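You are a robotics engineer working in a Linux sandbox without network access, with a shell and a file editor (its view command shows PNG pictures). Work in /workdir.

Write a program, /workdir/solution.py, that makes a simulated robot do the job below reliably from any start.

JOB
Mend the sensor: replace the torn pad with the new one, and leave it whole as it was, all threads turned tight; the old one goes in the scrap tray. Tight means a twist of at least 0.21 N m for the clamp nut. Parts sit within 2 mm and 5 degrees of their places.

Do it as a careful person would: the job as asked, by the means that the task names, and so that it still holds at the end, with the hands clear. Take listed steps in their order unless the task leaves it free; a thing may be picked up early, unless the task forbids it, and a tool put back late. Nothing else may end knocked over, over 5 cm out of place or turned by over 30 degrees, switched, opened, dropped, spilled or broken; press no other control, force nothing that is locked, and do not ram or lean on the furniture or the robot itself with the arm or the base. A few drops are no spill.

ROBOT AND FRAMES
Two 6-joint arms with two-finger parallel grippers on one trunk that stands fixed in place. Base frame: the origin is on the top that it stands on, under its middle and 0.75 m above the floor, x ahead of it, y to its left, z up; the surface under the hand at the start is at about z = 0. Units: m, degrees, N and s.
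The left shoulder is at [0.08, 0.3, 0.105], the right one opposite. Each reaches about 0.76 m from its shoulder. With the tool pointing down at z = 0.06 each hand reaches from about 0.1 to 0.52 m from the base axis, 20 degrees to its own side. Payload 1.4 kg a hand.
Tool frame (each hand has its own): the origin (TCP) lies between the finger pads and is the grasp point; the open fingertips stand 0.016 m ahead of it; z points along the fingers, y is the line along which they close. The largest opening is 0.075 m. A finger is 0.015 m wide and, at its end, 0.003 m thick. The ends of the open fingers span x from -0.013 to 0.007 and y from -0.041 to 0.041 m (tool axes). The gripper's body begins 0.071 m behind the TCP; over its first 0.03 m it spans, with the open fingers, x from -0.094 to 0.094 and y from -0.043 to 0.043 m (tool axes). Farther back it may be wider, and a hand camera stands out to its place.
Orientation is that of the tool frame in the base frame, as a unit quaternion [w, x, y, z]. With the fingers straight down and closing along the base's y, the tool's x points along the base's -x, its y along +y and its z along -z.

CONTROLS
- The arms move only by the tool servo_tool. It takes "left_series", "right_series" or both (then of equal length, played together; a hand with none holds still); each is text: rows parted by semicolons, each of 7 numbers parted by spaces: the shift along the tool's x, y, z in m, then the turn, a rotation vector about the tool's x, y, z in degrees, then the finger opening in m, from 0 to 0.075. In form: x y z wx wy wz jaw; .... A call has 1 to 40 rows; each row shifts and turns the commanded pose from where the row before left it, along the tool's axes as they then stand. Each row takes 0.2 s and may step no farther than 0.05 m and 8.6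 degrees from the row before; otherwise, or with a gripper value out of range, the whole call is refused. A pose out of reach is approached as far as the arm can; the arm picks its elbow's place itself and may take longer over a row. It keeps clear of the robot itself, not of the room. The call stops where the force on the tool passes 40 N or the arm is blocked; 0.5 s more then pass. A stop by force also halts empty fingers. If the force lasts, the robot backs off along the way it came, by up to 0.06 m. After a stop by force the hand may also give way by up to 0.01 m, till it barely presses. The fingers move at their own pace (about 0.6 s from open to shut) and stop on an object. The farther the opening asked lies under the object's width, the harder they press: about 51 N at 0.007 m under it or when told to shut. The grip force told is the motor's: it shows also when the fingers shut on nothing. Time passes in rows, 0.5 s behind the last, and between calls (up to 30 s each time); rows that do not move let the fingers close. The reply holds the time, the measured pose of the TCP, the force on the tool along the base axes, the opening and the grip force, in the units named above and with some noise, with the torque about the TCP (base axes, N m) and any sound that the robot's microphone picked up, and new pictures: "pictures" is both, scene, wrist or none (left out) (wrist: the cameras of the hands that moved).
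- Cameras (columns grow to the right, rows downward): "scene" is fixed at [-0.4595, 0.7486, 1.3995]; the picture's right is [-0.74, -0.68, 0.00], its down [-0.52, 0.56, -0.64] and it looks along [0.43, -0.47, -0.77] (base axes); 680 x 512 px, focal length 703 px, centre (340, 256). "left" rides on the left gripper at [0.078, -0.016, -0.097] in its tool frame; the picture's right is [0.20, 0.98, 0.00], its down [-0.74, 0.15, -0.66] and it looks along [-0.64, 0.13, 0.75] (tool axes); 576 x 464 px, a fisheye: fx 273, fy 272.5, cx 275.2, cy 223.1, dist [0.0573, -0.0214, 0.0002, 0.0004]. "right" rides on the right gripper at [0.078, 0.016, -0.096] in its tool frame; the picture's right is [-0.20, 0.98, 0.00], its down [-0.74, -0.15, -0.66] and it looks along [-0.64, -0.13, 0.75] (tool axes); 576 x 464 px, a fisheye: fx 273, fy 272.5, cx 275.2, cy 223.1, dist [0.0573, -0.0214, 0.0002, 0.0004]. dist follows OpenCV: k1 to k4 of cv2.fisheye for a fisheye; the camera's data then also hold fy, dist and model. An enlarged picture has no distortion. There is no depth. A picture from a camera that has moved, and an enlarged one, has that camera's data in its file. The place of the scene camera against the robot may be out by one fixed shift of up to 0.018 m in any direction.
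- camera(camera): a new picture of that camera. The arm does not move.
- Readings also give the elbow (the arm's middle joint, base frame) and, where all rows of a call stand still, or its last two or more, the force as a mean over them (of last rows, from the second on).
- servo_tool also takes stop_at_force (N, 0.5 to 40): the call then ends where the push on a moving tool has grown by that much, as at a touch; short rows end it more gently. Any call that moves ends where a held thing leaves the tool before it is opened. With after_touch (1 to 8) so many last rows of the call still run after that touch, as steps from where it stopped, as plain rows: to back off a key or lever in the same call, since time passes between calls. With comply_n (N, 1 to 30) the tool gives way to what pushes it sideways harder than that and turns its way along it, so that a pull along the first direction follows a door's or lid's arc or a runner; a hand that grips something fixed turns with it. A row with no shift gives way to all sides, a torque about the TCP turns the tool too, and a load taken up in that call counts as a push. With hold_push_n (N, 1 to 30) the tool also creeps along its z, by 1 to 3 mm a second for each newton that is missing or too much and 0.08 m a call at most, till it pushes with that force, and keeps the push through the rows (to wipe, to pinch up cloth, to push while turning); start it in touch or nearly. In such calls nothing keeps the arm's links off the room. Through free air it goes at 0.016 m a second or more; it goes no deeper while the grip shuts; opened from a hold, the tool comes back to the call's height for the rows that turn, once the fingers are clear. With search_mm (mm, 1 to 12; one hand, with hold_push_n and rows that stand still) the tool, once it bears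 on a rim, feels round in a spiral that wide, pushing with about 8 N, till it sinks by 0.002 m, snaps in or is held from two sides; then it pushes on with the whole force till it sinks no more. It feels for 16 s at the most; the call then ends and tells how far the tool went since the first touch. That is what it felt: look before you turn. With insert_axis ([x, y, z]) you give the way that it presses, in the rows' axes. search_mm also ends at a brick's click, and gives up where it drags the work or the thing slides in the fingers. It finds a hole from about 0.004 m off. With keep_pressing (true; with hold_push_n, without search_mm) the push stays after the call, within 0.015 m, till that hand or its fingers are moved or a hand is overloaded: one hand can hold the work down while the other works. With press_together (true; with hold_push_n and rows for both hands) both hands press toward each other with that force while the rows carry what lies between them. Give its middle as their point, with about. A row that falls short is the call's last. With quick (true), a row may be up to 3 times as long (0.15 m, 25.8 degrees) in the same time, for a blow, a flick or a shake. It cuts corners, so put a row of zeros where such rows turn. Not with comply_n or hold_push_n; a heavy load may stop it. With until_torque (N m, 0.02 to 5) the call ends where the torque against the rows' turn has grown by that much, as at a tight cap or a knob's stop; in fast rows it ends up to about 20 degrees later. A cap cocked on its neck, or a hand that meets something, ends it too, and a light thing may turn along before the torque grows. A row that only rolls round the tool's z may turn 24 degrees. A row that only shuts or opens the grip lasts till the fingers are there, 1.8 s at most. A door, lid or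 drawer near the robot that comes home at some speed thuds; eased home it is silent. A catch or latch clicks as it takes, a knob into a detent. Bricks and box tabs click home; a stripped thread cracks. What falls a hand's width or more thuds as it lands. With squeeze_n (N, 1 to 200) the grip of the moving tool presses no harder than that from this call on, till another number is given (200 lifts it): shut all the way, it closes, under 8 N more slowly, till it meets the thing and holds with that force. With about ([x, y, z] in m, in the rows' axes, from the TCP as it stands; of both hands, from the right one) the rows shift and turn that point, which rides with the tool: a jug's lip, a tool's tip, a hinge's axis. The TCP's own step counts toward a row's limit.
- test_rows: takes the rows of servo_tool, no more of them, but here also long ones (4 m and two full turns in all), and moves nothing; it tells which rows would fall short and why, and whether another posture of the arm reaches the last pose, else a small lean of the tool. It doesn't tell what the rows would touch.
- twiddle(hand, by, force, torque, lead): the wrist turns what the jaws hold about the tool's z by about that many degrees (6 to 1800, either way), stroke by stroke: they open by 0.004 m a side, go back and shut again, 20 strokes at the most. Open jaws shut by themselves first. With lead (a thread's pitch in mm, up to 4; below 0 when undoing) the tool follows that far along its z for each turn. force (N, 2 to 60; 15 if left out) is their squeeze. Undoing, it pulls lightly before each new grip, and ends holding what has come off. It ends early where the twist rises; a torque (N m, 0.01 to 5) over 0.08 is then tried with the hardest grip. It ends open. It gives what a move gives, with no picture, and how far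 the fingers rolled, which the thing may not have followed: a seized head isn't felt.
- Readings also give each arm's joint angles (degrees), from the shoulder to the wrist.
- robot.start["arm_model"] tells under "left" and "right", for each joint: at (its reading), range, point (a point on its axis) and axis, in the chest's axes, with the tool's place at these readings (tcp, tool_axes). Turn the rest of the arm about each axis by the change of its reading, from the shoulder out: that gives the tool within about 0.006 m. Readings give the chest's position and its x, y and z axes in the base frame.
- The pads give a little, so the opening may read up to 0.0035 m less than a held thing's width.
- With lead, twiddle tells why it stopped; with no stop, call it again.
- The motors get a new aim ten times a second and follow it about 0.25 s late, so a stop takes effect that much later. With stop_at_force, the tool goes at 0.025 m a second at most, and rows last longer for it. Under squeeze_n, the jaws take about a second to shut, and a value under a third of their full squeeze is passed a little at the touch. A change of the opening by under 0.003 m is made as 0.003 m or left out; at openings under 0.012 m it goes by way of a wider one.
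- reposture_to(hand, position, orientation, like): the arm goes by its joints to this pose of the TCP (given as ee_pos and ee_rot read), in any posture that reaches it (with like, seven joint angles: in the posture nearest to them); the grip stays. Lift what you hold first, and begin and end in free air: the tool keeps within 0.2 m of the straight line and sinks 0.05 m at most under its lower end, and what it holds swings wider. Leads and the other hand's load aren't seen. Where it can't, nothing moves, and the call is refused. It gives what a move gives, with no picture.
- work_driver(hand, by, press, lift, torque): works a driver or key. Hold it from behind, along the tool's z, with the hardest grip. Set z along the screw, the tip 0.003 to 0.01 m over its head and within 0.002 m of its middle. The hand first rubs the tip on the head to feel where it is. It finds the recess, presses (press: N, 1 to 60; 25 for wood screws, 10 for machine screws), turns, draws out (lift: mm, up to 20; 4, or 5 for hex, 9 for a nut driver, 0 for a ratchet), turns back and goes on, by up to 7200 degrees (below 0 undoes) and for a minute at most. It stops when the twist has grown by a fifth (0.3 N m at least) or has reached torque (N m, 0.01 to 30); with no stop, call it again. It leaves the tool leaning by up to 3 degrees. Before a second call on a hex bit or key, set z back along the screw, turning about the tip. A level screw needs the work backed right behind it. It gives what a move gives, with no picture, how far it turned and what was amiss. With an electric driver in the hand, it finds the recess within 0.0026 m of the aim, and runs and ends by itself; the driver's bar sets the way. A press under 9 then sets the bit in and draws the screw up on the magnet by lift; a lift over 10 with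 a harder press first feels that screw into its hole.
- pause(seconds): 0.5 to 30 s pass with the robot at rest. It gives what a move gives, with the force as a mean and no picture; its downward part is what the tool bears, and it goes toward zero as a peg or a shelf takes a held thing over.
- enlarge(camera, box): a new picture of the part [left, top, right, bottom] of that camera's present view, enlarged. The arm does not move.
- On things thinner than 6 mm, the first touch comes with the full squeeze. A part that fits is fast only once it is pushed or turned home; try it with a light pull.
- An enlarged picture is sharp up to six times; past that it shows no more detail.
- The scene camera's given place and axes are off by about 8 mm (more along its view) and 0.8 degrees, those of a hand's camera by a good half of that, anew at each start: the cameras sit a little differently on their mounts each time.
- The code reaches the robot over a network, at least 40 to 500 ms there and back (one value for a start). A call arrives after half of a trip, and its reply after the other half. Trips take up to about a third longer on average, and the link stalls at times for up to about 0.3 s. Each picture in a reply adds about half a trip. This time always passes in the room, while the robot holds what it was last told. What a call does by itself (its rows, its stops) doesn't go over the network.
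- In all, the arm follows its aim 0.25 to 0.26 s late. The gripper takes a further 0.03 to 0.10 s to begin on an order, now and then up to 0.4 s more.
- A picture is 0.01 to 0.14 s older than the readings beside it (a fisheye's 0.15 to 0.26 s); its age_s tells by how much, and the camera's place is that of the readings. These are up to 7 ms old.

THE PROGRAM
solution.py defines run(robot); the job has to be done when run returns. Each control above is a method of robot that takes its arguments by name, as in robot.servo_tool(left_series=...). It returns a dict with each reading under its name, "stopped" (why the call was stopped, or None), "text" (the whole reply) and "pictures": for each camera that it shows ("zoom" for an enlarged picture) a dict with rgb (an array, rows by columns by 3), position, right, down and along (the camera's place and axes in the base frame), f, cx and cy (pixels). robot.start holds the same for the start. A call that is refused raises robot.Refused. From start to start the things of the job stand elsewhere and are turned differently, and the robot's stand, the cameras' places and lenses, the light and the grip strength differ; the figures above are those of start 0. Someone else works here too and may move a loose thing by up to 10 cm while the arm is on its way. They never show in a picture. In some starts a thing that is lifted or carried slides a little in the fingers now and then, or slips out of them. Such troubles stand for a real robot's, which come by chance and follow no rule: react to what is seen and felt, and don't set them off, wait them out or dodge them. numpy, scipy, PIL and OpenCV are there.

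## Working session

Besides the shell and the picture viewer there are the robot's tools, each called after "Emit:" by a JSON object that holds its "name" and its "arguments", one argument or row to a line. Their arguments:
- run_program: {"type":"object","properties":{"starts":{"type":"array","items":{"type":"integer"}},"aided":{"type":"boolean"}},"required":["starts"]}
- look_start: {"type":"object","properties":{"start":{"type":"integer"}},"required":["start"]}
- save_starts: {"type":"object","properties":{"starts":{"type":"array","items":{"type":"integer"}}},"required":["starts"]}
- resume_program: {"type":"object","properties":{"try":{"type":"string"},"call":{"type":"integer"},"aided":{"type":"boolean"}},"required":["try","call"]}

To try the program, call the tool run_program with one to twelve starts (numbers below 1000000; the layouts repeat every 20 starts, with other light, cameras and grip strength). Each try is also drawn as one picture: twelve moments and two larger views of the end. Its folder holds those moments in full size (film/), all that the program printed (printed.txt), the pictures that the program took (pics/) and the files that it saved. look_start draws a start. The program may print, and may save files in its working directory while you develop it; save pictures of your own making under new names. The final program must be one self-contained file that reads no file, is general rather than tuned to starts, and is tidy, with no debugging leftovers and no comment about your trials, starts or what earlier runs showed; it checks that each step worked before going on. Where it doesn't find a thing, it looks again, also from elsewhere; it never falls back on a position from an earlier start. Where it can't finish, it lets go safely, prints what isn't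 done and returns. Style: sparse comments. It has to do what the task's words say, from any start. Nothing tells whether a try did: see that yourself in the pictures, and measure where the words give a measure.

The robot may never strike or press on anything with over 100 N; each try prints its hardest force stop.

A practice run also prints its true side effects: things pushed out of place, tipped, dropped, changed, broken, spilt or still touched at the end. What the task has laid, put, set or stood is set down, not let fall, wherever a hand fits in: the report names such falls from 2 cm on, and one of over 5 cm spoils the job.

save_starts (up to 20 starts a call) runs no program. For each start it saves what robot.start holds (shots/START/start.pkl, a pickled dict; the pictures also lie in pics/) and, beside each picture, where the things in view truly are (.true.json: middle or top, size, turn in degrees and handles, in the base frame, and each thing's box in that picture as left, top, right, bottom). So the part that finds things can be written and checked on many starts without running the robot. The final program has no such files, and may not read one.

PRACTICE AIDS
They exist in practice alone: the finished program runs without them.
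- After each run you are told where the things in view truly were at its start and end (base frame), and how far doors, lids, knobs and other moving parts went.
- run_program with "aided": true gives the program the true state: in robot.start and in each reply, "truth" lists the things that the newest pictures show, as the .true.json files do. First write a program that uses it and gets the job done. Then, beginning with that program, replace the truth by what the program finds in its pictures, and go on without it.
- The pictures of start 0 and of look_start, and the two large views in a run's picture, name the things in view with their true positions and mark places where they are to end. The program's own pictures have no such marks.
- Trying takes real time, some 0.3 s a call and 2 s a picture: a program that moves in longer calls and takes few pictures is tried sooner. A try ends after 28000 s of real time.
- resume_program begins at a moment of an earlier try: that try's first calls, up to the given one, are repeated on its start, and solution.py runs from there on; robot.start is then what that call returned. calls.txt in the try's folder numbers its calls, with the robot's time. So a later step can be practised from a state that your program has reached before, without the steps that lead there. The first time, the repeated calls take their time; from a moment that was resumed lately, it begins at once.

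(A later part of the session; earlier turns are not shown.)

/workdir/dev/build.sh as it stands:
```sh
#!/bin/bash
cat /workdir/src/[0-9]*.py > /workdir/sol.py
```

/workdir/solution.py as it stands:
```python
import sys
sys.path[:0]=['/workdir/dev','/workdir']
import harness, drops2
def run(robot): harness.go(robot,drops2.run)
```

```bash
cd /workdir; sed -n 283,340p src/60_job.py
```

```text
    def fetch(self, part, hands, goals):
        """Get a part into one of the hands that reaches one of the goals, by way of the other hand if need be."""
        hand = self.holder(part)
        if hand and (hand not in hands or self.best_goal(hand, goals) is None):
            self.park(hand, self.hands)
        if not self.holder(part):
            choice = self.plan(part, hands, goals)
            if choice is None:
                self.park(self.lift(part), self.hands)
                choice = self.plan(part, hands, goals)
            if choice is None:
                raise Failed('no hand can bring the %s to its place' % part.name)
            self.take(part, *choice)
        return self.holder(part)

    def lift(self, part):
        if not self.holder(part):
            self.take(part, *self.choose(part))
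        return self.holder(part)

    def release(self, hand):
        part, hand.held = hand.held, None
        part.pose = hand.pose @ part.hold
        hand.relax()
        hand.grip(min(hand.width + 0.018, OPEN))
        hand.move(lifted(hand.aim, 0.028), 0.005)

    def hover(self, hand, point, height):
        """Bring the held part over a point, turned as suits the arm. Gives the pose for it there, or None."""
        for lie in hand.held.lies():
            goals = [pose(point, yaw=yaw) @ lie for yaw in range(0, 360, 30)]
            best = self.best_goal(hand, goals)
            if best is not None:
                self.go(hand, lifted(goals[best], height) @ inv(hand.held.hold))
                return goals[best]
        return None

    def set_down(self, hand, point):
        """Lower the held part by touch; tells whether it came to rest at the point's height."""
        part = hand.held
        if self.hover(hand, point, 0.038) is None:
            return False
        self.check_hold(hand)
        goal = self.hover(hand, point, 0.016)
        if goal is None or not hand.feel(-1, 0.035) or (hand.pose @ part.hold - goal)[2, 3] > 0.012:
            return False
        self.release(hand)
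        self.locate(hand, part)
        return True

    def find_room(self, hand, hands, part):
        """Look for bare table where all of the given hands reach a part."""
        near = np.mean([hand.home[:2, 3] for hand in hands], 0)
        for point in sorted(LOOKOUTS, key=lambda p: np.linalg.norm(p[:2] - near))[:6]:
            spot = self.free_spot(hands, part)
            self.survey(hand, hand.viewpoint(point if spot is None else np.r_[spot, 0]))
            if spot is not None and self.free_spot(hands, part) is not None:
```

```bash
cd /workdir; dev/build.sh; cp sol.py solution.py; cp -r src src_v6; python -c "import solution; print('ok')"
```

```text
ok
```

Emit:
{"name": "run_program", "arguments": {
  "starts": [100,101,102,103,104,105,106,107,108,109,110,111]
}}

```text
start 100: the program ran to its end; ended at 1323 s after 716 calls; force stops 0; side effects: none; picture: runs/026_start100/film.png
truly, at the start (base frame, m): touch sensor middle [0.192, 0.065, 0.032], turned -124.0 degrees; pad middle [0.277, 0.241, 0.013], turned 3.0 degrees; clamp frame middle [0.192, 0.065, 0.052], turned -124.0 degrees; clamp nut middle [0.218, 0.103, 0.063], turned -124.0 degrees; clamp nut middle [0.166, 0.027, 0.063], turned -124.0 degrees; torn pad middle [0.192, 0.065, 0.052], turned -124.0 degrees; scrap top [0.271, -0.248, 0.004], turned -104.0 degrees; kitting board middle [0.279, 0.354, 0.004], turned -121.0 degrees; scrap tray middle [0.271, -0.248, 0.013], turned -104.0 degrees; small white box middle [0.481, 0.451, 0.034], turned -90.0 degrees; violet test lamp middle [0.436, -0.486, 0.042], turned 142.0 degrees; test lamp switch middle [0.417, -0.511, 0.03], turned to 7.0 degrees (shut -7.0, open 7.0); leaflet middle [0.502, -0.047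, 0.133], turned -88.0 degrees; tracker power switch middle [0.445, -0.65, 0.051], turned to -7.0 degrees (shut -7.0, open 7.0); blue marker box middle [0.665, -0.57, 0.034], turned -102.0 degrees; log key middle [0.445, -0.7, 0.048], slid to -0.0 (shut 0.0, open 0.005)
truly, at the end (base frame, m): touch sensor middle [0.192, 0.065, 0.032], turned -124.0 degrees; pad middle [0.193, 0.065, 0.052], turned -124.0 degrees; clamp frame middle [0.193, 0.064, 0.051], turned -124.0 degrees; clamp nut middle [0.218, 0.103, 0.063], turned 109.0 degrees; clamp nut middle [0.166, 0.027, 0.063], turned -45.0 degrees; torn pad middle [0.271, -0.249, 0.013], turned 178.0 degrees; scrap top [0.271, -0.248, 0.004], turned -104.0 degrees; kitting board middle [0.279, 0.355, 0.004], turned -121.0 degrees; grey lead middle [0.076, -0.594, 0.011]; scrap tray middle [0.271, -0.248, 0.013], turned -104.0 degrees; test lamp switch middle [0.417, -0.511, 0.03], turned to 7.0 degrees (shut -7.0, open 7.0); small white box middle [0.481, 0.451, 0.034], turned -90.0 degrees; violet test lamp middle [0.436, -0.486, 0.042], turned 142.0 degrees; grey plug middle [-0.022, -0.57, 0.015], turned -90.0 degrees; yellow lead middle [0.075, -0.688, 0.011]; grey plug middle [-0.022, -0.618, 0.015], turned -90.0 degrees
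truly, parts that move: test lamp switch turns from -7 (shut) to 7 (open) degrees: 7 at the start, 7 to 7 on the way, 7 at the end; tracker power switch turns from -7 (shut) to 7 (open) degrees: -7 at the start, -7 to -7 on the way, -7 at the end; log key slides from 0 (shut) to 5 (open) mm: -0 at the start, -0 to -0 on the way, -0 at the end; table scale tare button slides from 0 (shut) to 2 (open) mm: -0 at the start, -0 to -0 on the way, -0 at the end
The sensor is mended.

start 101: the program ran to its end; ended at 1074 s after 683 calls; force stops 0; side effects: none; picture: runs/026_start101/film.png
truly, at the start (base frame, m): touch sensor middle [0.265, 0.044, 0.032], turned -73.0 degrees; pad middle [0.337, 0.244, 0.017], turned 40.0 degrees; clamp frame middle [0.265, 0.044, 0.052], turned -73.0 degrees; clamp nut middle [0.252, 0.087, 0.063], turned -73.0 degrees; clamp nut middle [0.279, 0.0, 0.063], turned -73.0 degrees; torn pad middle [0.265, 0.044, 0.052], turned -73.0 degrees; scrap top [0.369, -0.233, 0.004], turned -106.0 degrees; kitting board middle [0.373, 0.248, 0.004], turned -90.0 degrees; scrap tray middle [0.369, -0.233, 0.013], turned -106.0 degrees; small white box middle [0.531, 0.401, 0.034], turned -90.0 degrees; leaflet middle [0.565, 0.089, 0.133], turned -91.0 degrees; violet test lamp middle [0.486, -0.536, 0.042], turned 142.0 degrees; test lamp switch middle [0.467, -0.561, 0.03], turned to 7.0 degrees (shut -7.0, open 7.0); table scale tare button middle [0.244, 0.67, 0.019], slid to -0.0 (shut 0.0, open 0.002); tracker power switch middle [0.495, -0.7, 0.051], turned to -7.0 degrees (shut -7.0, open 7.0); mailer box lid middle [0.79, -0.097, 0.075], turned to -0.0 degrees (shut 0.0, open 125.0)
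truly, at the end (base frame, m): touch sensor middle [0.266, 0.043, 0.032], turned -72.0 degrees; pad middle [0.266, 0.044, 0.052], turned -72.0 degrees; clamp frame middle [0.266, 0.044, 0.051], turned -72.0 degrees; clamp nut middle [0.252, 0.087, 0.063], turned 121.0 degrees; clamp nut middle [0.28, -0.001, 0.063], turned -146.0 degrees; torn pad middle [0.37, -0.233, 0.013], turned -88.0 degrees; scrap top [0.369, -0.233, 0.004], turned -106.0 degrees; grey lead middle [0.126, -0.644, 0.011]; table scale tare button middle [0.244, 0.67, 0.019], slid to -0.0 (shut 0.0, open 0.002); kitting board middle [0.374, 0.248, 0.004], turned -90.0 degrees; scrap tray middle [0.369, -0.233, 0.013], turned -106.0 degrees; test lamp switch middle [0.467, -0.561, 0.03], turned to 7.0 degrees (shut -7.0, open 7.0); grey plug middle [0.028, -0.62, 0.015], turned -90.0 degrees; violet test lamp middle [0.486, -0.536, 0.042], turned 142.0 degrees; grey plug middle [0.028, -0.668, 0.015], turned -90.0 degrees; yellow lead middle [0.125, -0.738, 0.011]
truly, parts that move: test lamp switch turns from -7 (shut) to 7 (open) degrees: 7 at the start, 7 to 7 on the way, 7 at the end; table scale tare button slides from 0 (shut) to 2 (open) mm: -0 at the start, -0 to -0 on the way, -0 at the end; tracker power switch turns from -7 (shut) to 7 (open) degrees: -7 at the start, -7 to -7 on the way, -7 at the end; mailer box lid turns from 0 (shut) to 125 (open) degrees: -0 at the start, -0 to -0 on the way, -0 at the end; log key slides from 0 (shut) to 5 (open) mm: -0 at the start, -0 to -0 on the way, -0 at the end
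The sensor is mended.

start 102: the program ran to its end; ended at 1368 s after 823 calls; force stops 0; side effects: none; picture: runs/026_start102/film.png
truly, at the start (base frame, m): touch sensor middle [0.31, -0.006, 0.032], turned -131.0 degrees; pad middle [0.294, 0.416, 0.016], turned -173.0 degrees; clamp frame middle [0.31, -0.006, 0.052], turned -131.0 degrees; clamp nut middle [0.34, 0.028, 0.063], turned -131.0 degrees; clamp nut middle [0.28, -0.041, 0.063], turned -131.0 degrees; torn pad middle [0.31, -0.006, 0.052], turned -131.0 degrees; scrap top [0.317, -0.221, 0.004], turned -73.0 degrees; kitting board middle [0.328, 0.343, 0.004], turned -88.0 degrees; scrap tray middle [0.317, -0.221, 0.013], turned -73.0 degrees; violet test lamp middle [0.436, -0.436, 0.042], turned 142.0 degrees; test lamp switch middle [0.417, -0.461, 0.03], turned to 7.0 degrees (shut -7.0, open 7.0); leaflet middle [0.525, 0.1, 0.133], turned -90.0 degrees; small white box middle [0.481, 0.501, 0.034], turned -90.0 degrees; tracker power switch middle [0.445, -0.6, 0.051], turned to -7.0 degrees (shut -7.0, open 7.0); log key middle [0.445, -0.65, 0.048], slid to -0.0 (shut 0.0, open 0.005); calibration key middle [0.445, -0.7, 0.048], slid to -0.0 (shut 0.0, open 0.005)
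truly, at the end (base frame, m): touch sensor middle [0.31, -0.006, 0.032], turned -131.0 degrees; pad middle [0.31, -0.006, 0.052], turned -131.0 degrees; clamp frame middle [0.311, -0.005, 0.051], turned -131.0 degrees; clamp nut middle [0.341, 0.028, 0.063], turned 42.0 degrees; clamp nut middle [0.28, -0.041, 0.063], turned -147.0 degrees; torn pad middle [0.318, -0.219, 0.013], turned 146.0 degrees; scrap top [0.317, -0.221, 0.004], turned -73.0 degrees; kitting board middle [0.328, 0.342, 0.004], turned -88.0 degrees; grey lead middle [0.076, -0.544, 0.011]; test lamp switch middle [0.417, -0.461, 0.03], turned to 7.0 degrees (shut -7.0, open 7.0); small white box middle [0.481, 0.501, 0.034], turned -90.0 degrees; grey plug middle [-0.022, -0.52, 0.015], turned -90.0 degrees; yellow lead middle [0.075, -0.638, 0.011]; violet test lamp middle [0.436, -0.436, 0.042], turned 142.0 degrees; grey plug middle [-0.022, -0.568, 0.015], turned -90.0 degrees; scrap tray middle [0.317, -0.221, 0.013], turned -73.0 degrees
truly, parts that move: test lamp switch turns from -7 (shut) to 7 (open) degrees: 7 at the start, 7 to 7 on the way, 7 at the end; tracker power switch turns from -7 (shut) to 7 (open) degrees: -7 at the start, -7 to -7 on the way, -7 at the end; log key slides from 0 (shut) to 5 (open) mm: -0 at the start, -0 to -0 on the way, -0 at the end; calibration key slides from 0 (shut) to 5 (open) mm: -0 at the start, -0 to -0 on the way, -0 at the end; table scale tare button slides from 0 (shut) to 2 (open) mm: -0 at the start, -0 to -0 on the way, -0 at the end; record key slides from 0 (shut) to 5 (open) mm: -0 at the start, -0 to -0 on the way, -0 at the end; mailer box lid turns from 0 (shut) to 125 (open) degrees: -0 at the start, -0 to -0 on the way, -0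 at the end
Looking again: the fingers did not close on a clamp nut
The sensor is mended.

start 103: the program ran to its end; ended at 1289 s after 685 calls; force stops 0; side effects: none; picture: runs/026_start103/film.png
truly, at the start (base frame, m): touch sensor middle [0.319, 0.085, 0.032], turned -88.0 degrees; pad middle [0.311, 0.324, 0.017], turned -92.0 degrees; clamp frame middle [0.319, 0.085, 0.052], turned -88.0 degrees; clamp nut middle [0.318, 0.131, 0.063], turned -88.0 degrees; clamp nut middle [0.321, 0.039, 0.063], turned -88.0 degrees; torn pad middle [0.319, 0.085, 0.052], turned -88.0 degrees; scrap top [0.326, -0.178, 0.004], turned -121.0 degrees; kitting board middle [0.356, 0.302, 0.004], turned -78.0 degrees; scrap tray middle [0.326, -0.178, 0.013], turned -121.0 degrees; small white box middle [0.531, 0.451, 0.034], turned -90.0 degrees; violet test lamp middle [0.486, -0.486, 0.042], turned 142.0 degrees; test lamp switch middle [0.467, -0.511, 0.03], turned to 7.0 degrees (shut -7.0, open 7.0); leaflet middle [0.558, 0.095, 0.133], turned -90.0 degrees; tracker power switch middle [0.495, -0.65, 0.051], turned to -7.0 degrees (shut -7.0, open 7.0); log key middle [0.495, -0.7, 0.048], slid to -0.0 (shut 0.0, open 0.005)
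truly, at the end (base frame, m): touch sensor middle [0.319, 0.085, 0.032], turned -88.0 degrees; pad middle [0.32, 0.085, 0.052], turned 92.0 degrees; clamp frame middle [0.32, 0.085, 0.051], turned -88.0 degrees; clamp nut middle [0.318, 0.131, 0.063], turned 105.0 degrees; clamp nut middle [0.321, 0.039, 0.063], turned 50.0 degrees; torn pad middle [0.329, -0.178, 0.013], turned -145.0 degrees; scrap top [0.326, -0.178, 0.004], turned -121.0 degrees; test lamp switch middle [0.467, -0.511, 0.03], turned to 7.0 degrees (shut -7.0, open 7.0); kitting board middle [0.356, 0.302, 0.004], turned -78.0 degrees; grey lead middle [0.126, -0.594, 0.011]; violet test lamp middle [0.486, -0.486, 0.042], turned 142.0 degrees; scrap tray middle [0.326, -0.178, 0.013], turned -121.0 degrees; grey plug middle [0.028, -0.57, 0.015], turned -90.0 degrees; table scale tare button middle [0.244, 0.72, 0.019], slid to -0.0 (shut 0.0, open 0.002); yellow lead middle [0.125, -0.688, 0.011]; tracker power switch middle [0.495, -0.65, 0.051], turned to -7.0 degrees (shut -7.0, open 7.0)
truly, parts that move: test lamp switch turns from -7 (shut) to 7 (open) degrees: 7 at the start, 7 to 7 on the way, 7 at the end; tracker power switch turns from -7 (shut) to 7 (open) degrees: -7 at the start, -7 to -7 on the way, -7 at the end; log key slides from 0 (shut) to 5 (open) mm: -0 at the start, -0 to -0 on the way, -0 at the end; table scale tare button slides from 0 (shut) to 2 (open) mm: -0 at the start, -0 to -0 on the way, -0 at the end; calibration key slides from 0 (shut) to 5 (open) mm: -0 at the start, -0 to -0 on the way, -0 at the end
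Looking again: the clamp frame slipped out of the fingers
Looking again: the clamp nut does not go in
The sensor is mended.

start 104: the program ran to its end; ended at 1180 s after 746 calls; force stops 0; side effects: none; picture: runs/026_start104/film.png
truly, at the start (base frame, m): touch sensor middle [0.214, 0.164, 0.032], turned -100.0 degrees; pad middle [0.311, 0.461, 0.009], turned -9.0 degrees; clamp frame middle [0.214, 0.164, 0.052], turned -100.0 degrees; clamp nut middle [0.222, 0.21, 0.063], turned -100.0 degrees; clamp nut middle [0.206, 0.119, 0.063], turned -100.0 degrees; torn pad middle [0.214, 0.164, 0.052], turned -100.0 degrees; scrap top [0.322, -0.265, 0.004], turned -83.0 degrees; kitting board middle [0.385, 0.35, 0.004], turned -107.0 degrees; scrap tray middle [0.322, -0.265, 0.013], turned -83.0 degrees; small white box middle [0.531, 0.451, 0.034], turned -90.0 degrees; violet test lamp middle [0.486, -0.486, 0.042], turned 142.0 degrees; test lamp switch middle [0.467, -0.511, 0.03], turned to 7.0 degrees (shut -7.0, open 7.0); leaflet middle [0.539, -0.023, 0.133], turned -95.0 degrees; tracker power switch middle [0.495, -0.65, 0.051], turned to -7.0 degrees (shut -7.0, open 7.0); log key middle [0.495, -0.7, 0.048], slid to -0.0 (shut 0.0, open 0.005)
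truly, at the end (base frame, m): touch sensor middle [0.213, 0.164, 0.032], turned -100.0 degrees; pad middle [0.213, 0.164, 0.052], turned -100.0 degrees; clamp frame middle [0.213, 0.164, 0.051], turned -101.0 degrees; clamp nut middle [0.221, 0.21, 0.063], turned 163.0 degrees; clamp nut middle [0.206, 0.119, 0.063], turned 140.0 degrees; torn pad middle [0.325, -0.267, 0.013], turned -178.0 degrees; scrap top [0.324, -0.265, 0.004], turned -83.0 degrees; grey lead middle [0.126, -0.594, 0.011]; scrap tray middle [0.324, -0.265, 0.013], turned -83.0 degrees; kitting board middle [0.385, 0.35, 0.004], turned -107.0 degrees; grey plug middle [0.028, -0.57, 0.015], turned -90.0 degrees; test lamp switch middle [0.467, -0.511, 0.03], turned to 7.0 degrees (shut -7.0, open 7.0); violet test lamp middle [0.486, -0.486, 0.042], turned 142.0 degrees; grey plug middle [0.028, -0.618, 0.015], turned -90.0 degrees; yellow lead middle [0.125, -0.688, 0.011]; yellow plug middle [0.028, -0.664, 0.015], turned -90.0 degrees
truly, parts that move: test lamp switch turns from -7 (shut) to 7 (open) degrees: 7 at the start, 7 to 7 on the way, 7 at the end; tracker power switch turns from -7 (shut) to 7 (open) degrees: -7 at the start, -7 to -7 on the way, -7 at the end; log key slides from 0 (shut) to 5 (open) mm: -0 at the start, -0 to -0 on the way, -0 at the end; calibration key slides from 0 (shut) to 5 (open) mm: -0 at the start, -0 to -0 on the way, -0 at the end; table scale tare button slides from 0 (shut) to 2 (open) mm: -0 at the start, -0 to -0 on the way, -0 at the end
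Looking again: the clamp frame does not go in
The sensor is mended.

start 105: the program ran to its end; ended at 1245 s after 683 calls; force stops 0; side effects: none; picture: runs/026_start105/film.png
truly, at the start (base frame, m): touch sensor middle [0.277, 0.047, 0.032], turned -54.0 degrees; pad middle [0.241, 0.278, 0.017], turned 43.0 degrees; clamp frame middle [0.277, 0.047, 0.052], turned -54.0 degrees; clamp nut middle [0.25, 0.085, 0.063], turned -54.0 degrees; clamp nut middle [0.303, 0.01, 0.063], turned -54.0 degrees; torn pad middle [0.277, 0.047, 0.052], turned -54.0 degrees; scrap top [0.296, -0.301, 0.004], turned -106.0 degrees; scrap tray middle [0.296, -0.301, 0.013], turned -106.0 degrees; small white box middle [0.481, 0.401, 0.034], turned -90.0 degrees; kitting board middle [0.267, 0.303, 0.004], turned -104.0 degrees; violet test lamp middle [0.436, -0.536, 0.042], turned 142.0 degrees; test lamp switch middle [0.417, -0.561, 0.03], turned to 7.0 degrees (shut -7.0, open 7.0); leaflet middle [0.509, -0.011, 0.133], turned -88.0 degrees; mailer box lid middle [0.74, -0.097, 0.075], turned to -0.0 degrees (shut 0.0, open 125.0); tracker power switch middle [0.445, -0.7, 0.051], turned to -7.0 degrees (shut -7.0, open 7.0); blue marker box middle [0.665, -0.62, 0.034], turned -102.0 degrees
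truly, at the end (base frame, m): touch sensor middle [0.277, 0.047, 0.032], turned -54.0 degrees; pad middle [0.277, 0.047, 0.052], turned -54.0 degrees; clamp frame middle [0.277, 0.047, 0.051], turned -55.0 degrees; clamp nut middle [0.25, 0.085, 0.063], turned 171.0 degrees; clamp nut middle [0.303, 0.01, 0.063], turned 115.0 degrees; torn pad middle [0.298, -0.301, 0.013], turned -122.0 degrees; scrap top [0.296, -0.301, 0.004], turned -106.0 degrees; kitting board middle [0.267, 0.302, 0.004], turned -104.0 degrees; scrap tray middle [0.296, -0.301, 0.013], turned -106.0 degrees; test lamp switch middle [0.417, -0.561, 0.03], turned to 7.0 degrees (shut -7.0, open 7.0); grey lead middle [0.076, -0.644, 0.011]; small white box middle [0.481, 0.401, 0.034], turned -90.0 degrees; table scale tare button middle [0.194, 0.67, 0.019], slid to -0.0 (shut 0.0, open 0.002); violet test lamp middle [0.436, -0.536, 0.042], turned 142.0 degrees; grey plug middle [-0.022, -0.62, 0.015], turned -90.0 degrees; table scale middle [0.28, 0.725, 0.009], turned -90.0 degrees
truly, parts that move: test lamp switch turns from -7 (shut) to 7 (open) degrees: 7 at the start, 7 to 7 on the way, 7 at the end; mailer box lid turns from 0 (shut) to 125 (open) degrees: -0 at the start, -0 to -0 on the way, -0 at the end; tracker power switch turns from -7 (shut) to 7 (open) degrees: -7 at the start, -7 to -7 on the way, -7 at the end; table scale tare button slides from 0 (shut) to 2 (open) mm: -0 at the start, -0 to -0 on the way, -0 at the end
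The sensor is mended.

start 106: the program ran to its end; ended at 1167 s after 666 calls; force stops 0; side effects: none; picture: runs/026_start106/film.png
truly, at the start (base frame, m): touch sensor middle [0.319, -0.09, 0.032], turned -130.0 degrees; pad middle [0.415, 0.252, 0.017], turned -113.0 degrees; clamp frame middle [0.319, -0.09, 0.052], turned -130.0 degrees; clamp nut middle [0.349, -0.054, 0.063], turned -130.0 degrees; clamp nut middle [0.29, -0.125, 0.063], turned -130.0 degrees; torn pad middle [0.319, -0.09, 0.052], turned -130.0 degrees; scrap top [0.319, -0.322, 0.004], turned -66.0 degrees; scrap tray middle [0.319, -0.322, 0.013], turned -66.0 degrees; kitting board middle [0.384, 0.197, 0.004], turned -79.0 degrees; small white box middle [0.531, 0.351, 0.034], turned -90.0 degrees; leaflet middle [0.547, -0.122, 0.133], turned -85.0 degrees; violet test lamp middle [0.486, -0.586, 0.042], turned 142.0 degrees; test lamp switch middle [0.467, -0.611, 0.03], turned to 7.0 degrees (shut -7.0, open 7.0); table scale middle [0.33, 0.675, 0.009], turned -90.0 degrees; mailer box lid middle [0.79, -0.147, 0.075], turned to -0.0 degrees (shut 0.0, open 125.0)
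truly, at the end (base frame, m): touch sensor middle [0.32, -0.09, 0.032], turned -129.0 degrees; pad middle [0.32, -0.09, 0.052], turned -129.0 degrees; clamp frame middle [0.32, -0.09, 0.051], turned -130.0 degrees; clamp nut middle [0.349, -0.055, 0.063], turned 48.0 degrees; clamp nut middle [0.291, -0.126, 0.063], turned -137.0 degrees; torn pad middle [0.317, -0.323, 0.013], turned 89.0 degrees; scrap top [0.319, -0.321, 0.004], turned -66.0 degrees; scrap tray middle [0.319, -0.321, 0.013], turned -66.0 degrees; table scale tare button middle [0.244, 0.62, 0.019], slid to -0.0 (shut 0.0, open 0.002); grey lead middle [0.126, -0.694, 0.011]; table scale middle [0.33, 0.675, 0.009], turned -90.0 degrees; grey plug middle [0.028, -0.67, 0.015], turned -90.0 degrees; kitting board middle [0.385, 0.197, 0.004], turned -79.0 degrees; test lamp switch middle [0.467, -0.611, 0.03], turned to 7.0 degrees (shut -7.0, open 7.0); small white box middle [0.531, 0.351, 0.034], turned -90.0 degrees; violet test lamp middle [0.486, -0.586, 0.042], turned 142.0 degrees
truly, parts that move: test lamp switch turns from -7 (shut) to 7 (open) degrees: 7 at the start, 7 to 7 on the way, 7 at the end; mailer box lid turns from 0 (shut) to 125 (open) degrees: -0 at the start, -0 to -0 on the way, -0 at the end; tracker power switch turns from -7 (shut) to 7 (open) degrees: -7 at the start, -7 to -7 on the way, -7 at the end; table scale tare button slides from 0 (shut) to 2 (open) mm: -0 at the start, -0 to -0 on the way, -0 at the end
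The sensor is mended.

start 107: the program ran to its end; ended at 1095 s after 702 calls; force stops 0; side effects: none; picture: runs/026_start107/film.png
truly, at the start (base frame, m): touch sensor middle [0.311, 0.038, 0.032], turned -128.0 degrees; pad middle [0.301, 0.362, 0.014], turned 77.0 degrees; clamp frame middle [0.311, 0.038, 0.052], turned -128.0 degrees; clamp nut middle [0.339, 0.074, 0.063], turned -128.0 degrees; clamp nut middle [0.282, 0.002, 0.063], turned -128.0 degrees; torn pad middle [0.311, 0.038, 0.052], turned -128.0 degrees; scrap top [0.311, -0.312, 0.004], turned -99.0 degrees; small white box middle [0.481, 0.351, 0.034], turned -90.0 degrees; scrap tray middle [0.311, -0.312, 0.013], turned -99.0 degrees; kitting board middle [0.293, 0.27, 0.004], turned -108.0 degrees; leaflet middle [0.525, -0.05, 0.133], turned -90.0 degrees; violet test lamp middle [0.436, -0.586, 0.042], turned 142.0 degrees; test lamp switch middle [0.417, -0.611, 0.03], turned to 7.0 degrees (shut -7.0, open 7.0); mailer box lid middle [0.74, -0.147, 0.075], turned to -0.0 degrees (shut 0.0, open 125.0); table scale middle [0.28, 0.675, 0.009], turned -90.0 degrees; large mailer box middle [0.772, -0.148, 0.041], turned -91.0 degrees
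truly, at the end (base frame, m): touch sensor middle [0.312, 0.038, 0.032], turned -129.0 degrees; pad middle [0.312, 0.038, 0.052], turned -129.0 degrees; clamp frame middle [0.312, 0.038, 0.051], turned 51.0 degrees; clamp nut middle [0.34, 0.074, 0.063], turned 39.0 degrees; clamp nut middle [0.283, 0.002, 0.063], turned 44.0 degrees; torn pad middle [0.309, -0.312, 0.013], turned 179.0 degrees; scrap top [0.311, -0.312, 0.004], turned -99.0 degrees; scrap tray middle [0.311, -0.312, 0.013], turned -99.0 degrees; kitting board middle [0.293, 0.27, 0.004], turned -108.0 degrees; table scale middle [0.28, 0.675, 0.009], turned -90.0 degrees; small white box middle [0.481, 0.351, 0.034], turned -90.0 degrees; test lamp switch middle [0.417, -0.611, 0.03], turned to 7.0 degrees (shut -7.0, open 7.0); violet test lamp middle [0.436, -0.586, 0.042], turned 142.0 degrees; grey lead middle [0.076, -0.694, 0.011]; grey plug middle [-0.022, -0.67, 0.015], turned -90.0 degrees; grey plug middle [-0.022, -0.718, 0.015], turned -90.0 degrees
truly, parts that move: test lamp switch turns from -7 (shut) to 7 (open) degrees: 7 at the start, 7 to 7 on the way, 7 at the end; mailer box lid turns from 0 (shut) to 125 (open) degrees: -0 at the start, -0 to -0 on the way, -0 at the end; table scale tare button slides from 0 (shut) to 2 (open) mm: -0 at the start, -0 to -0 on the way, -0 at the end; tracker power switch turns from -7 (shut) to 7 (open) degrees: -7 at the start, -7 to -7 on the way, -7 at the end
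The sensor is mended.

start 108: the program ran to its end; ended at 1161 s after 675 calls; force stops 0; side effects: none; picture: runs/026_start108/film.png
truly, at the start (base frame, m): touch sensor middle [0.304, -0.062, 0.032], turned -71.0 degrees; pad middle [0.4, 0.158, 0.016], turned -72.0 degrees; clamp frame middle [0.304, -0.062, 0.052], turned -71.0 degrees; clamp nut middle [0.289, -0.018, 0.063], turned -71.0 degrees; clamp nut middle [0.319, -0.105, 0.063], turned -71.0 degrees; torn pad middle [0.304, -0.062, 0.052], turned -71.0 degrees; scrap top [0.351, -0.289, 0.004], turned -92.0 degrees; scrap tray middle [0.351, -0.289, 0.013], turned -92.0 degrees; kitting board middle [0.331, 0.225, 0.004], turned -84.0 degrees; small white box middle [0.531, 0.351, 0.034], turned -90.0 degrees; leaflet middle [0.546, -0.112, 0.133], turned -95.0 degrees; violet test lamp middle [0.486, -0.586, 0.042], turned 142.0 degrees; test lamp switch middle [0.467, -0.611, 0.03], turned to 7.0 degrees (shut -7.0, open 7.0); table scale middle [0.33, 0.675, 0.009], turned -90.0 degrees; mailer box lid middle [0.79, -0.147, 0.075], turned to -0.0 degrees (shut 0.0, open 125.0)
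truly, at the end (base frame, m): touch sensor middle [0.305, -0.062, 0.032], turned -71.0 degrees; pad middle [0.305, -0.062, 0.052], turned -71.0 degrees; clamp frame middle [0.305, -0.061, 0.051], turned -71.0 degrees; clamp nut middle [0.29, -0.018, 0.063], turned -48.0 degrees; clamp nut middle [0.32, -0.105, 0.063], turned -102.0 degrees; torn pad middle [0.35, -0.29, 0.013], turned -90.0 degrees; scrap top [0.351, -0.29, 0.004], turned -92.0 degrees; scrap tray middle [0.351, -0.29, 0.013], turned -92.0 degrees; kitting board middle [0.331, 0.225, 0.004], turned -84.0 degrees; table scale middle [0.33, 0.675, 0.009], turned -90.0 degrees; grey lead middle [0.126, -0.694, 0.011]; test lamp switch middle [0.467, -0.611, 0.03], turned to 7.0 degrees (shut -7.0, open 7.0); violet test lamp middle [0.486, -0.586, 0.042], turned 142.0 degrees; grey plug middle [0.028, -0.67, 0.015], turned -90.0 degrees; small white box middle [0.531, 0.351, 0.034], turned -90.0 degrees; grey plug middle [0.028, -0.718, 0.015], turned -90.0 degrees
truly, parts that move: test lamp switch turns from -7 (shut) to 7 (open) degrees: 7 at the start, 7 to 7 on the way, 7 at the end; mailer box lid turns from 0 (shut) to 125 (open) degrees: -0 at the start, -0 to -0 on the way, -0 at the end; table scale tare button slides from 0 (shut) to 2 (open) mm: -0 at the start, -0 to -0 on the way, -0 at the end
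Looking again: the new pad is not where it was
The sensor is mended.

start 109: the program ran to its end; ended at 1107 s after 716 calls; force stops 0; side effects: none; picture: runs/026_start109/film.png
truly, at the start (base frame, m): touch sensor middle [0.215, -0.018, 0.032], turned -131.0 degrees; pad middle [0.273, 0.138, 0.009], turned 25.0 degrees; clamp frame middle [0.215, -0.018, 0.052], turned -131.0 degrees; clamp nut middle [0.245, 0.016, 0.063], turned -131.0 degrees; clamp nut middle [0.185, -0.053, 0.063], turned -131.0 degrees; torn pad middle [0.215, -0.018, 0.052], turned -131.0 degrees; scrap top [0.258, -0.347, 0.004], turned -95.0 degrees; small white box middle [0.481, 0.351, 0.034], turned -90.0 degrees; kitting board middle [0.295, 0.286, 0.004], turned -111.0 degrees; leaflet middle [0.504, -0.055, 0.133], turned -93.0 degrees; scrap tray middle [0.258, -0.347, 0.013], turned -95.0 degrees; mailer box lid middle [0.74, -0.147, 0.075], turned to -0.0 degrees (shut 0.0, open 125.0); violet test lamp middle [0.436, -0.586, 0.042], turned 142.0 degrees; large mailer box middle [0.772, -0.148, 0.041], turned -91.0 degrees; test lamp switch middle [0.417, -0.611, 0.03], turned to 7.0 degrees (shut -7.0, open 7.0); table scale middle [0.28, 0.675, 0.009], turned -90.0 degrees
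truly, at the end (base frame, m): touch sensor middle [0.216, -0.019, 0.032], turned -131.0 degrees; pad middle [0.216, -0.019, 0.052], turned -132.0 degrees; clamp frame middle [0.216, -0.02, 0.051], turned -132.0 degrees; clamp nut middle [0.246, 0.015, 0.063], turned 100.0 degrees; clamp nut middle [0.185, -0.054, 0.063], turned -36.0 degrees; torn pad middle [0.258, -0.35, 0.013], turned 151.0 degrees; scrap top [0.258, -0.347, 0.004], turned -95.0 degrees; scrap tray middle [0.258, -0.347, 0.013], turned -95.0 degrees; kitting board middle [0.295, 0.286, 0.004], turned -111.0 degrees; table scale tare button middle [0.194, 0.62, 0.019], slid to -0.0 (shut 0.0, open 0.002); table scale middle [0.28, 0.675, 0.009], turned -90.0 degrees; test lamp switch middle [0.417, -0.611, 0.03], turned to 7.0 degrees (shut -7.0, open 7.0); violet test lamp middle [0.436, -0.586, 0.042], turned 142.0 degrees; small white box middle [0.481, 0.351, 0.034], turned -90.0 degrees; grey lead middle [0.076, -0.694, 0.011]; grey plug middle [-0.022, -0.67, 0.015], turned -90.0 degrees
truly, parts that move: mailer box lid turns from 0 (shut) to 125 (open) degrees: -0 at the start, -0 to -0 on the way, -0 at the end; test lamp switch turns from -7 (shut) to 7 (open) degrees: 7 at the start, 7 to 7 on the way, 7 at the end; tracker power switch turns from -7 (shut) to 7 (open) degrees: -7 at the start, -7 to -7 on the way, -7 at the end; table scale tare button slides from 0 (shut) to 2 (open) mm: -0 at the start, -0 to -0 on the way, -0 at the end; log key slides from 0 (shut) to 5 (open) mm: -0 at the start, -0 to -0 on the way, -0 at the end
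Looking again: the clamp frame does not go in
The sensor is mended.

start 110: the program ran to its end; ended at 1345 s after 698 calls; force stops 0; side effects: none; picture: runs/026_start110/film.png
truly, at the start (base frame, m): touch sensor middle [0.279, 0.006, 0.032], turned -32.0 degrees; pad middle [0.278, 0.362, 0.017], turned -130.0 degrees; clamp frame middle [0.279, 0.006, 0.052], turned -32.0 degrees; clamp nut middle [0.24, 0.03, 0.063], turned -32.0 degrees; clamp nut middle [0.318, -0.018, 0.063], turned -32.0 degrees; torn pad middle [0.279, 0.006, 0.052], turned -32.0 degrees; scrap top [0.346, -0.21, 0.004], turned -106.0 degrees; kitting board middle [0.294, 0.311, 0.004], turned -124.0 degrees; scrap tray middle [0.346, -0.21, 0.013], turned -106.0 degrees; small white box middle [0.481, 0.451, 0.034], turned -90.0 degrees; leaflet middle [0.519, 0.127, 0.133], turned -91.0 degrees; violet test lamp middle [0.436, -0.486, 0.042], turned 142.0 degrees; test lamp switch middle [0.417, -0.511, 0.03], turned to 7.0 degrees (shut -7.0, open 7.0); tracker power switch middle [0.445, -0.65, 0.051], turned to -7.0 degrees (shut -7.0, open 7.0); blue marker box middle [0.665, -0.57, 0.034], turned -102.0 degrees; log key middle [0.445, -0.7, 0.048], slid to -0.0 (shut 0.0, open 0.005)
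truly, at the end (base frame, m): touch sensor middle [0.279, 0.006, 0.032], turned -32.0 degrees; pad middle [0.279, 0.006, 0.052], turned 148.0 degrees; clamp frame middle [0.279, 0.006, 0.051], turned 148.0 degrees; clamp nut middle [0.24, 0.03, 0.063], turned -129.0 degrees; clamp nut middle [0.318, -0.018, 0.063], turned -61.0 degrees; torn pad middle [0.348, -0.21, 0.013], turned -119.0 degrees; scrap top [0.346, -0.21, 0.004], turned -106.0 degrees; kitting board middle [0.294, 0.311, 0.004], turned -124.0 degrees; test lamp switch middle [0.417, -0.511, 0.03], turned to 7.0 degrees (shut -7.0, open 7.0); violet test lamp middle [0.436, -0.486, 0.042], turned 142.0 degrees; grey lead middle [0.076, -0.594, 0.011]; small white box middle [0.481, 0.451, 0.034], turned -90.0 degrees; scrap tray middle [0.346, -0.21, 0.013], turned -106.0 degrees; tracker power switch middle [0.445, -0.65, 0.051], turned to -7.0 degrees (shut -7.0, open 7.0); grey plug middle [-0.022, -0.57, 0.015], turned -90.0 degrees; yellow lead middle [0.075, -0.688, 0.011]
truly, parts that move: test lamp switch turns from -7 (shut) to 7 (open) degrees: 7 at the start, 7 to 7 on the way, 7 at the end; tracker power switch turns from -7 (shut) to 7 (open) degrees: -7 at the start, -7 to -7 on the way, -7 at the end; log key slides from 0 (shut) to 5 (open) mm: -0 at the start, -0 to -0 on the way, -0 at the end; table scale tare button slides from 0 (shut) to 2 (open) mm: -0 at the start, -0 to -0 on the way, -0 at the end; mailer box lid turns from 0 (shut) to 125 (open) degrees: -0 at the start, -0 to -0 on the way, -0 at the end
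The sensor is mended.

start 111: the program ran to its end; ended at 1174 s after 740 calls; force stops 0; side effects: none; picture: runs/026_start111/film.png
truly, at the start (base frame, m): touch sensor middle [0.357, 0.054, 0.032], turned -82.0 degrees; pad middle [0.405, 0.238, 0.009], turned 77.0 degrees; clamp frame middle [0.357, 0.054, 0.052], turned -82.0 degrees; clamp nut middle [0.35, 0.1, 0.063], turned -82.0 degrees; clamp nut middle [0.363, 0.009, 0.063], turned -82.0 degrees; torn pad middle [0.357, 0.054, 0.052], turned -82.0 degrees; scrap top [0.323, -0.255, 0.004], turned -128.0 degrees; scrap tray middle [0.323, -0.255, 0.013], turned -128.0 degrees; kitting board middle [0.298, 0.381, 0.004], turned -73.0 degrees; small white box middle [0.531, 0.451, 0.034], turned -90.0 degrees; violet test lamp middle [0.486, -0.486, 0.042], turned 142.0 degrees; test lamp switch middle [0.467, -0.511, 0.03], turned to 7.0 degrees (shut -7.0, open 7.0); leaflet middle [0.563, 0.001, 0.133], turned -93.0 degrees; tracker power switch middle [0.495, -0.65, 0.051], turned to -7.0 degrees (shut -7.0, open 7.0); log key middle [0.495, -0.7, 0.048], slid to -0.0 (shut 0.0, open 0.005)
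truly, at the end (base frame, m): touch sensor middle [0.357, 0.054, 0.032], turned -82.0 degrees; pad middle [0.358, 0.054, 0.052], turned 98.0 degrees; clamp frame middle [0.358, 0.053, 0.051], turned -82.0 degrees; clamp nut middle [0.351, 0.099, 0.063], turned 0.0 degrees; clamp nut middle [0.364, 0.008, 0.063], turned 144.0 degrees; torn pad middle [0.328, -0.254, 0.013], turned -180.0 degrees; scrap top [0.324, -0.255, 0.004], turned -128.0 degrees; kitting board middle [0.298, 0.381, 0.004], turned -73.0 degrees; grey lead middle [0.126, -0.594, 0.011]; scrap tray middle [0.324, -0.255, 0.013], turned -128.0 degrees; grey plug middle [0.028, -0.57, 0.015], turned -90.0 degrees; test lamp switch middle [0.467, -0.511, 0.03], turned to 7.0 degrees (shut -7.0, open 7.0); violet test lamp middle [0.486, -0.486, 0.042], turned 142.0 degrees; grey plug middle [0.028, -0.618, 0.015], turned -90.0 degrees; yellow lead middle [0.125, -0.688, 0.011]; table scale tare button middle [0.244, 0.72, 0.019], slid to -0.0 (shut 0.0, open 0.002)
truly, parts that move: test lamp switch turns from -7 (shut) to 7 (open) degrees: 7 at the start, 7 to 7 on the way, 7 at the end; tracker power switch turns from -7 (shut) to 7 (open) degrees: -7 at the start, -7 to -7 on the way, -7 at the end; log key slides from 0 (shut) to 5 (open) mm: -0 at the start, -0 to -0 on the way, -0 at the end; table scale tare button slides from 0 (shut) to 2 (open) mm: -0 at the start, -0 to -0 on the way, -0 at the end; calibration key slides from 0 (shut) to 5 (open) mm: -0 at the start, -0 to -0 on the way, -0 at the end; mailer box lid turns from 0 (shut) to 125 (open) degrees: -0 at the start, -0 to -0 on the way, -0 at the end
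Looking again: the clamp nut does not go in
The sensor is mended.
```

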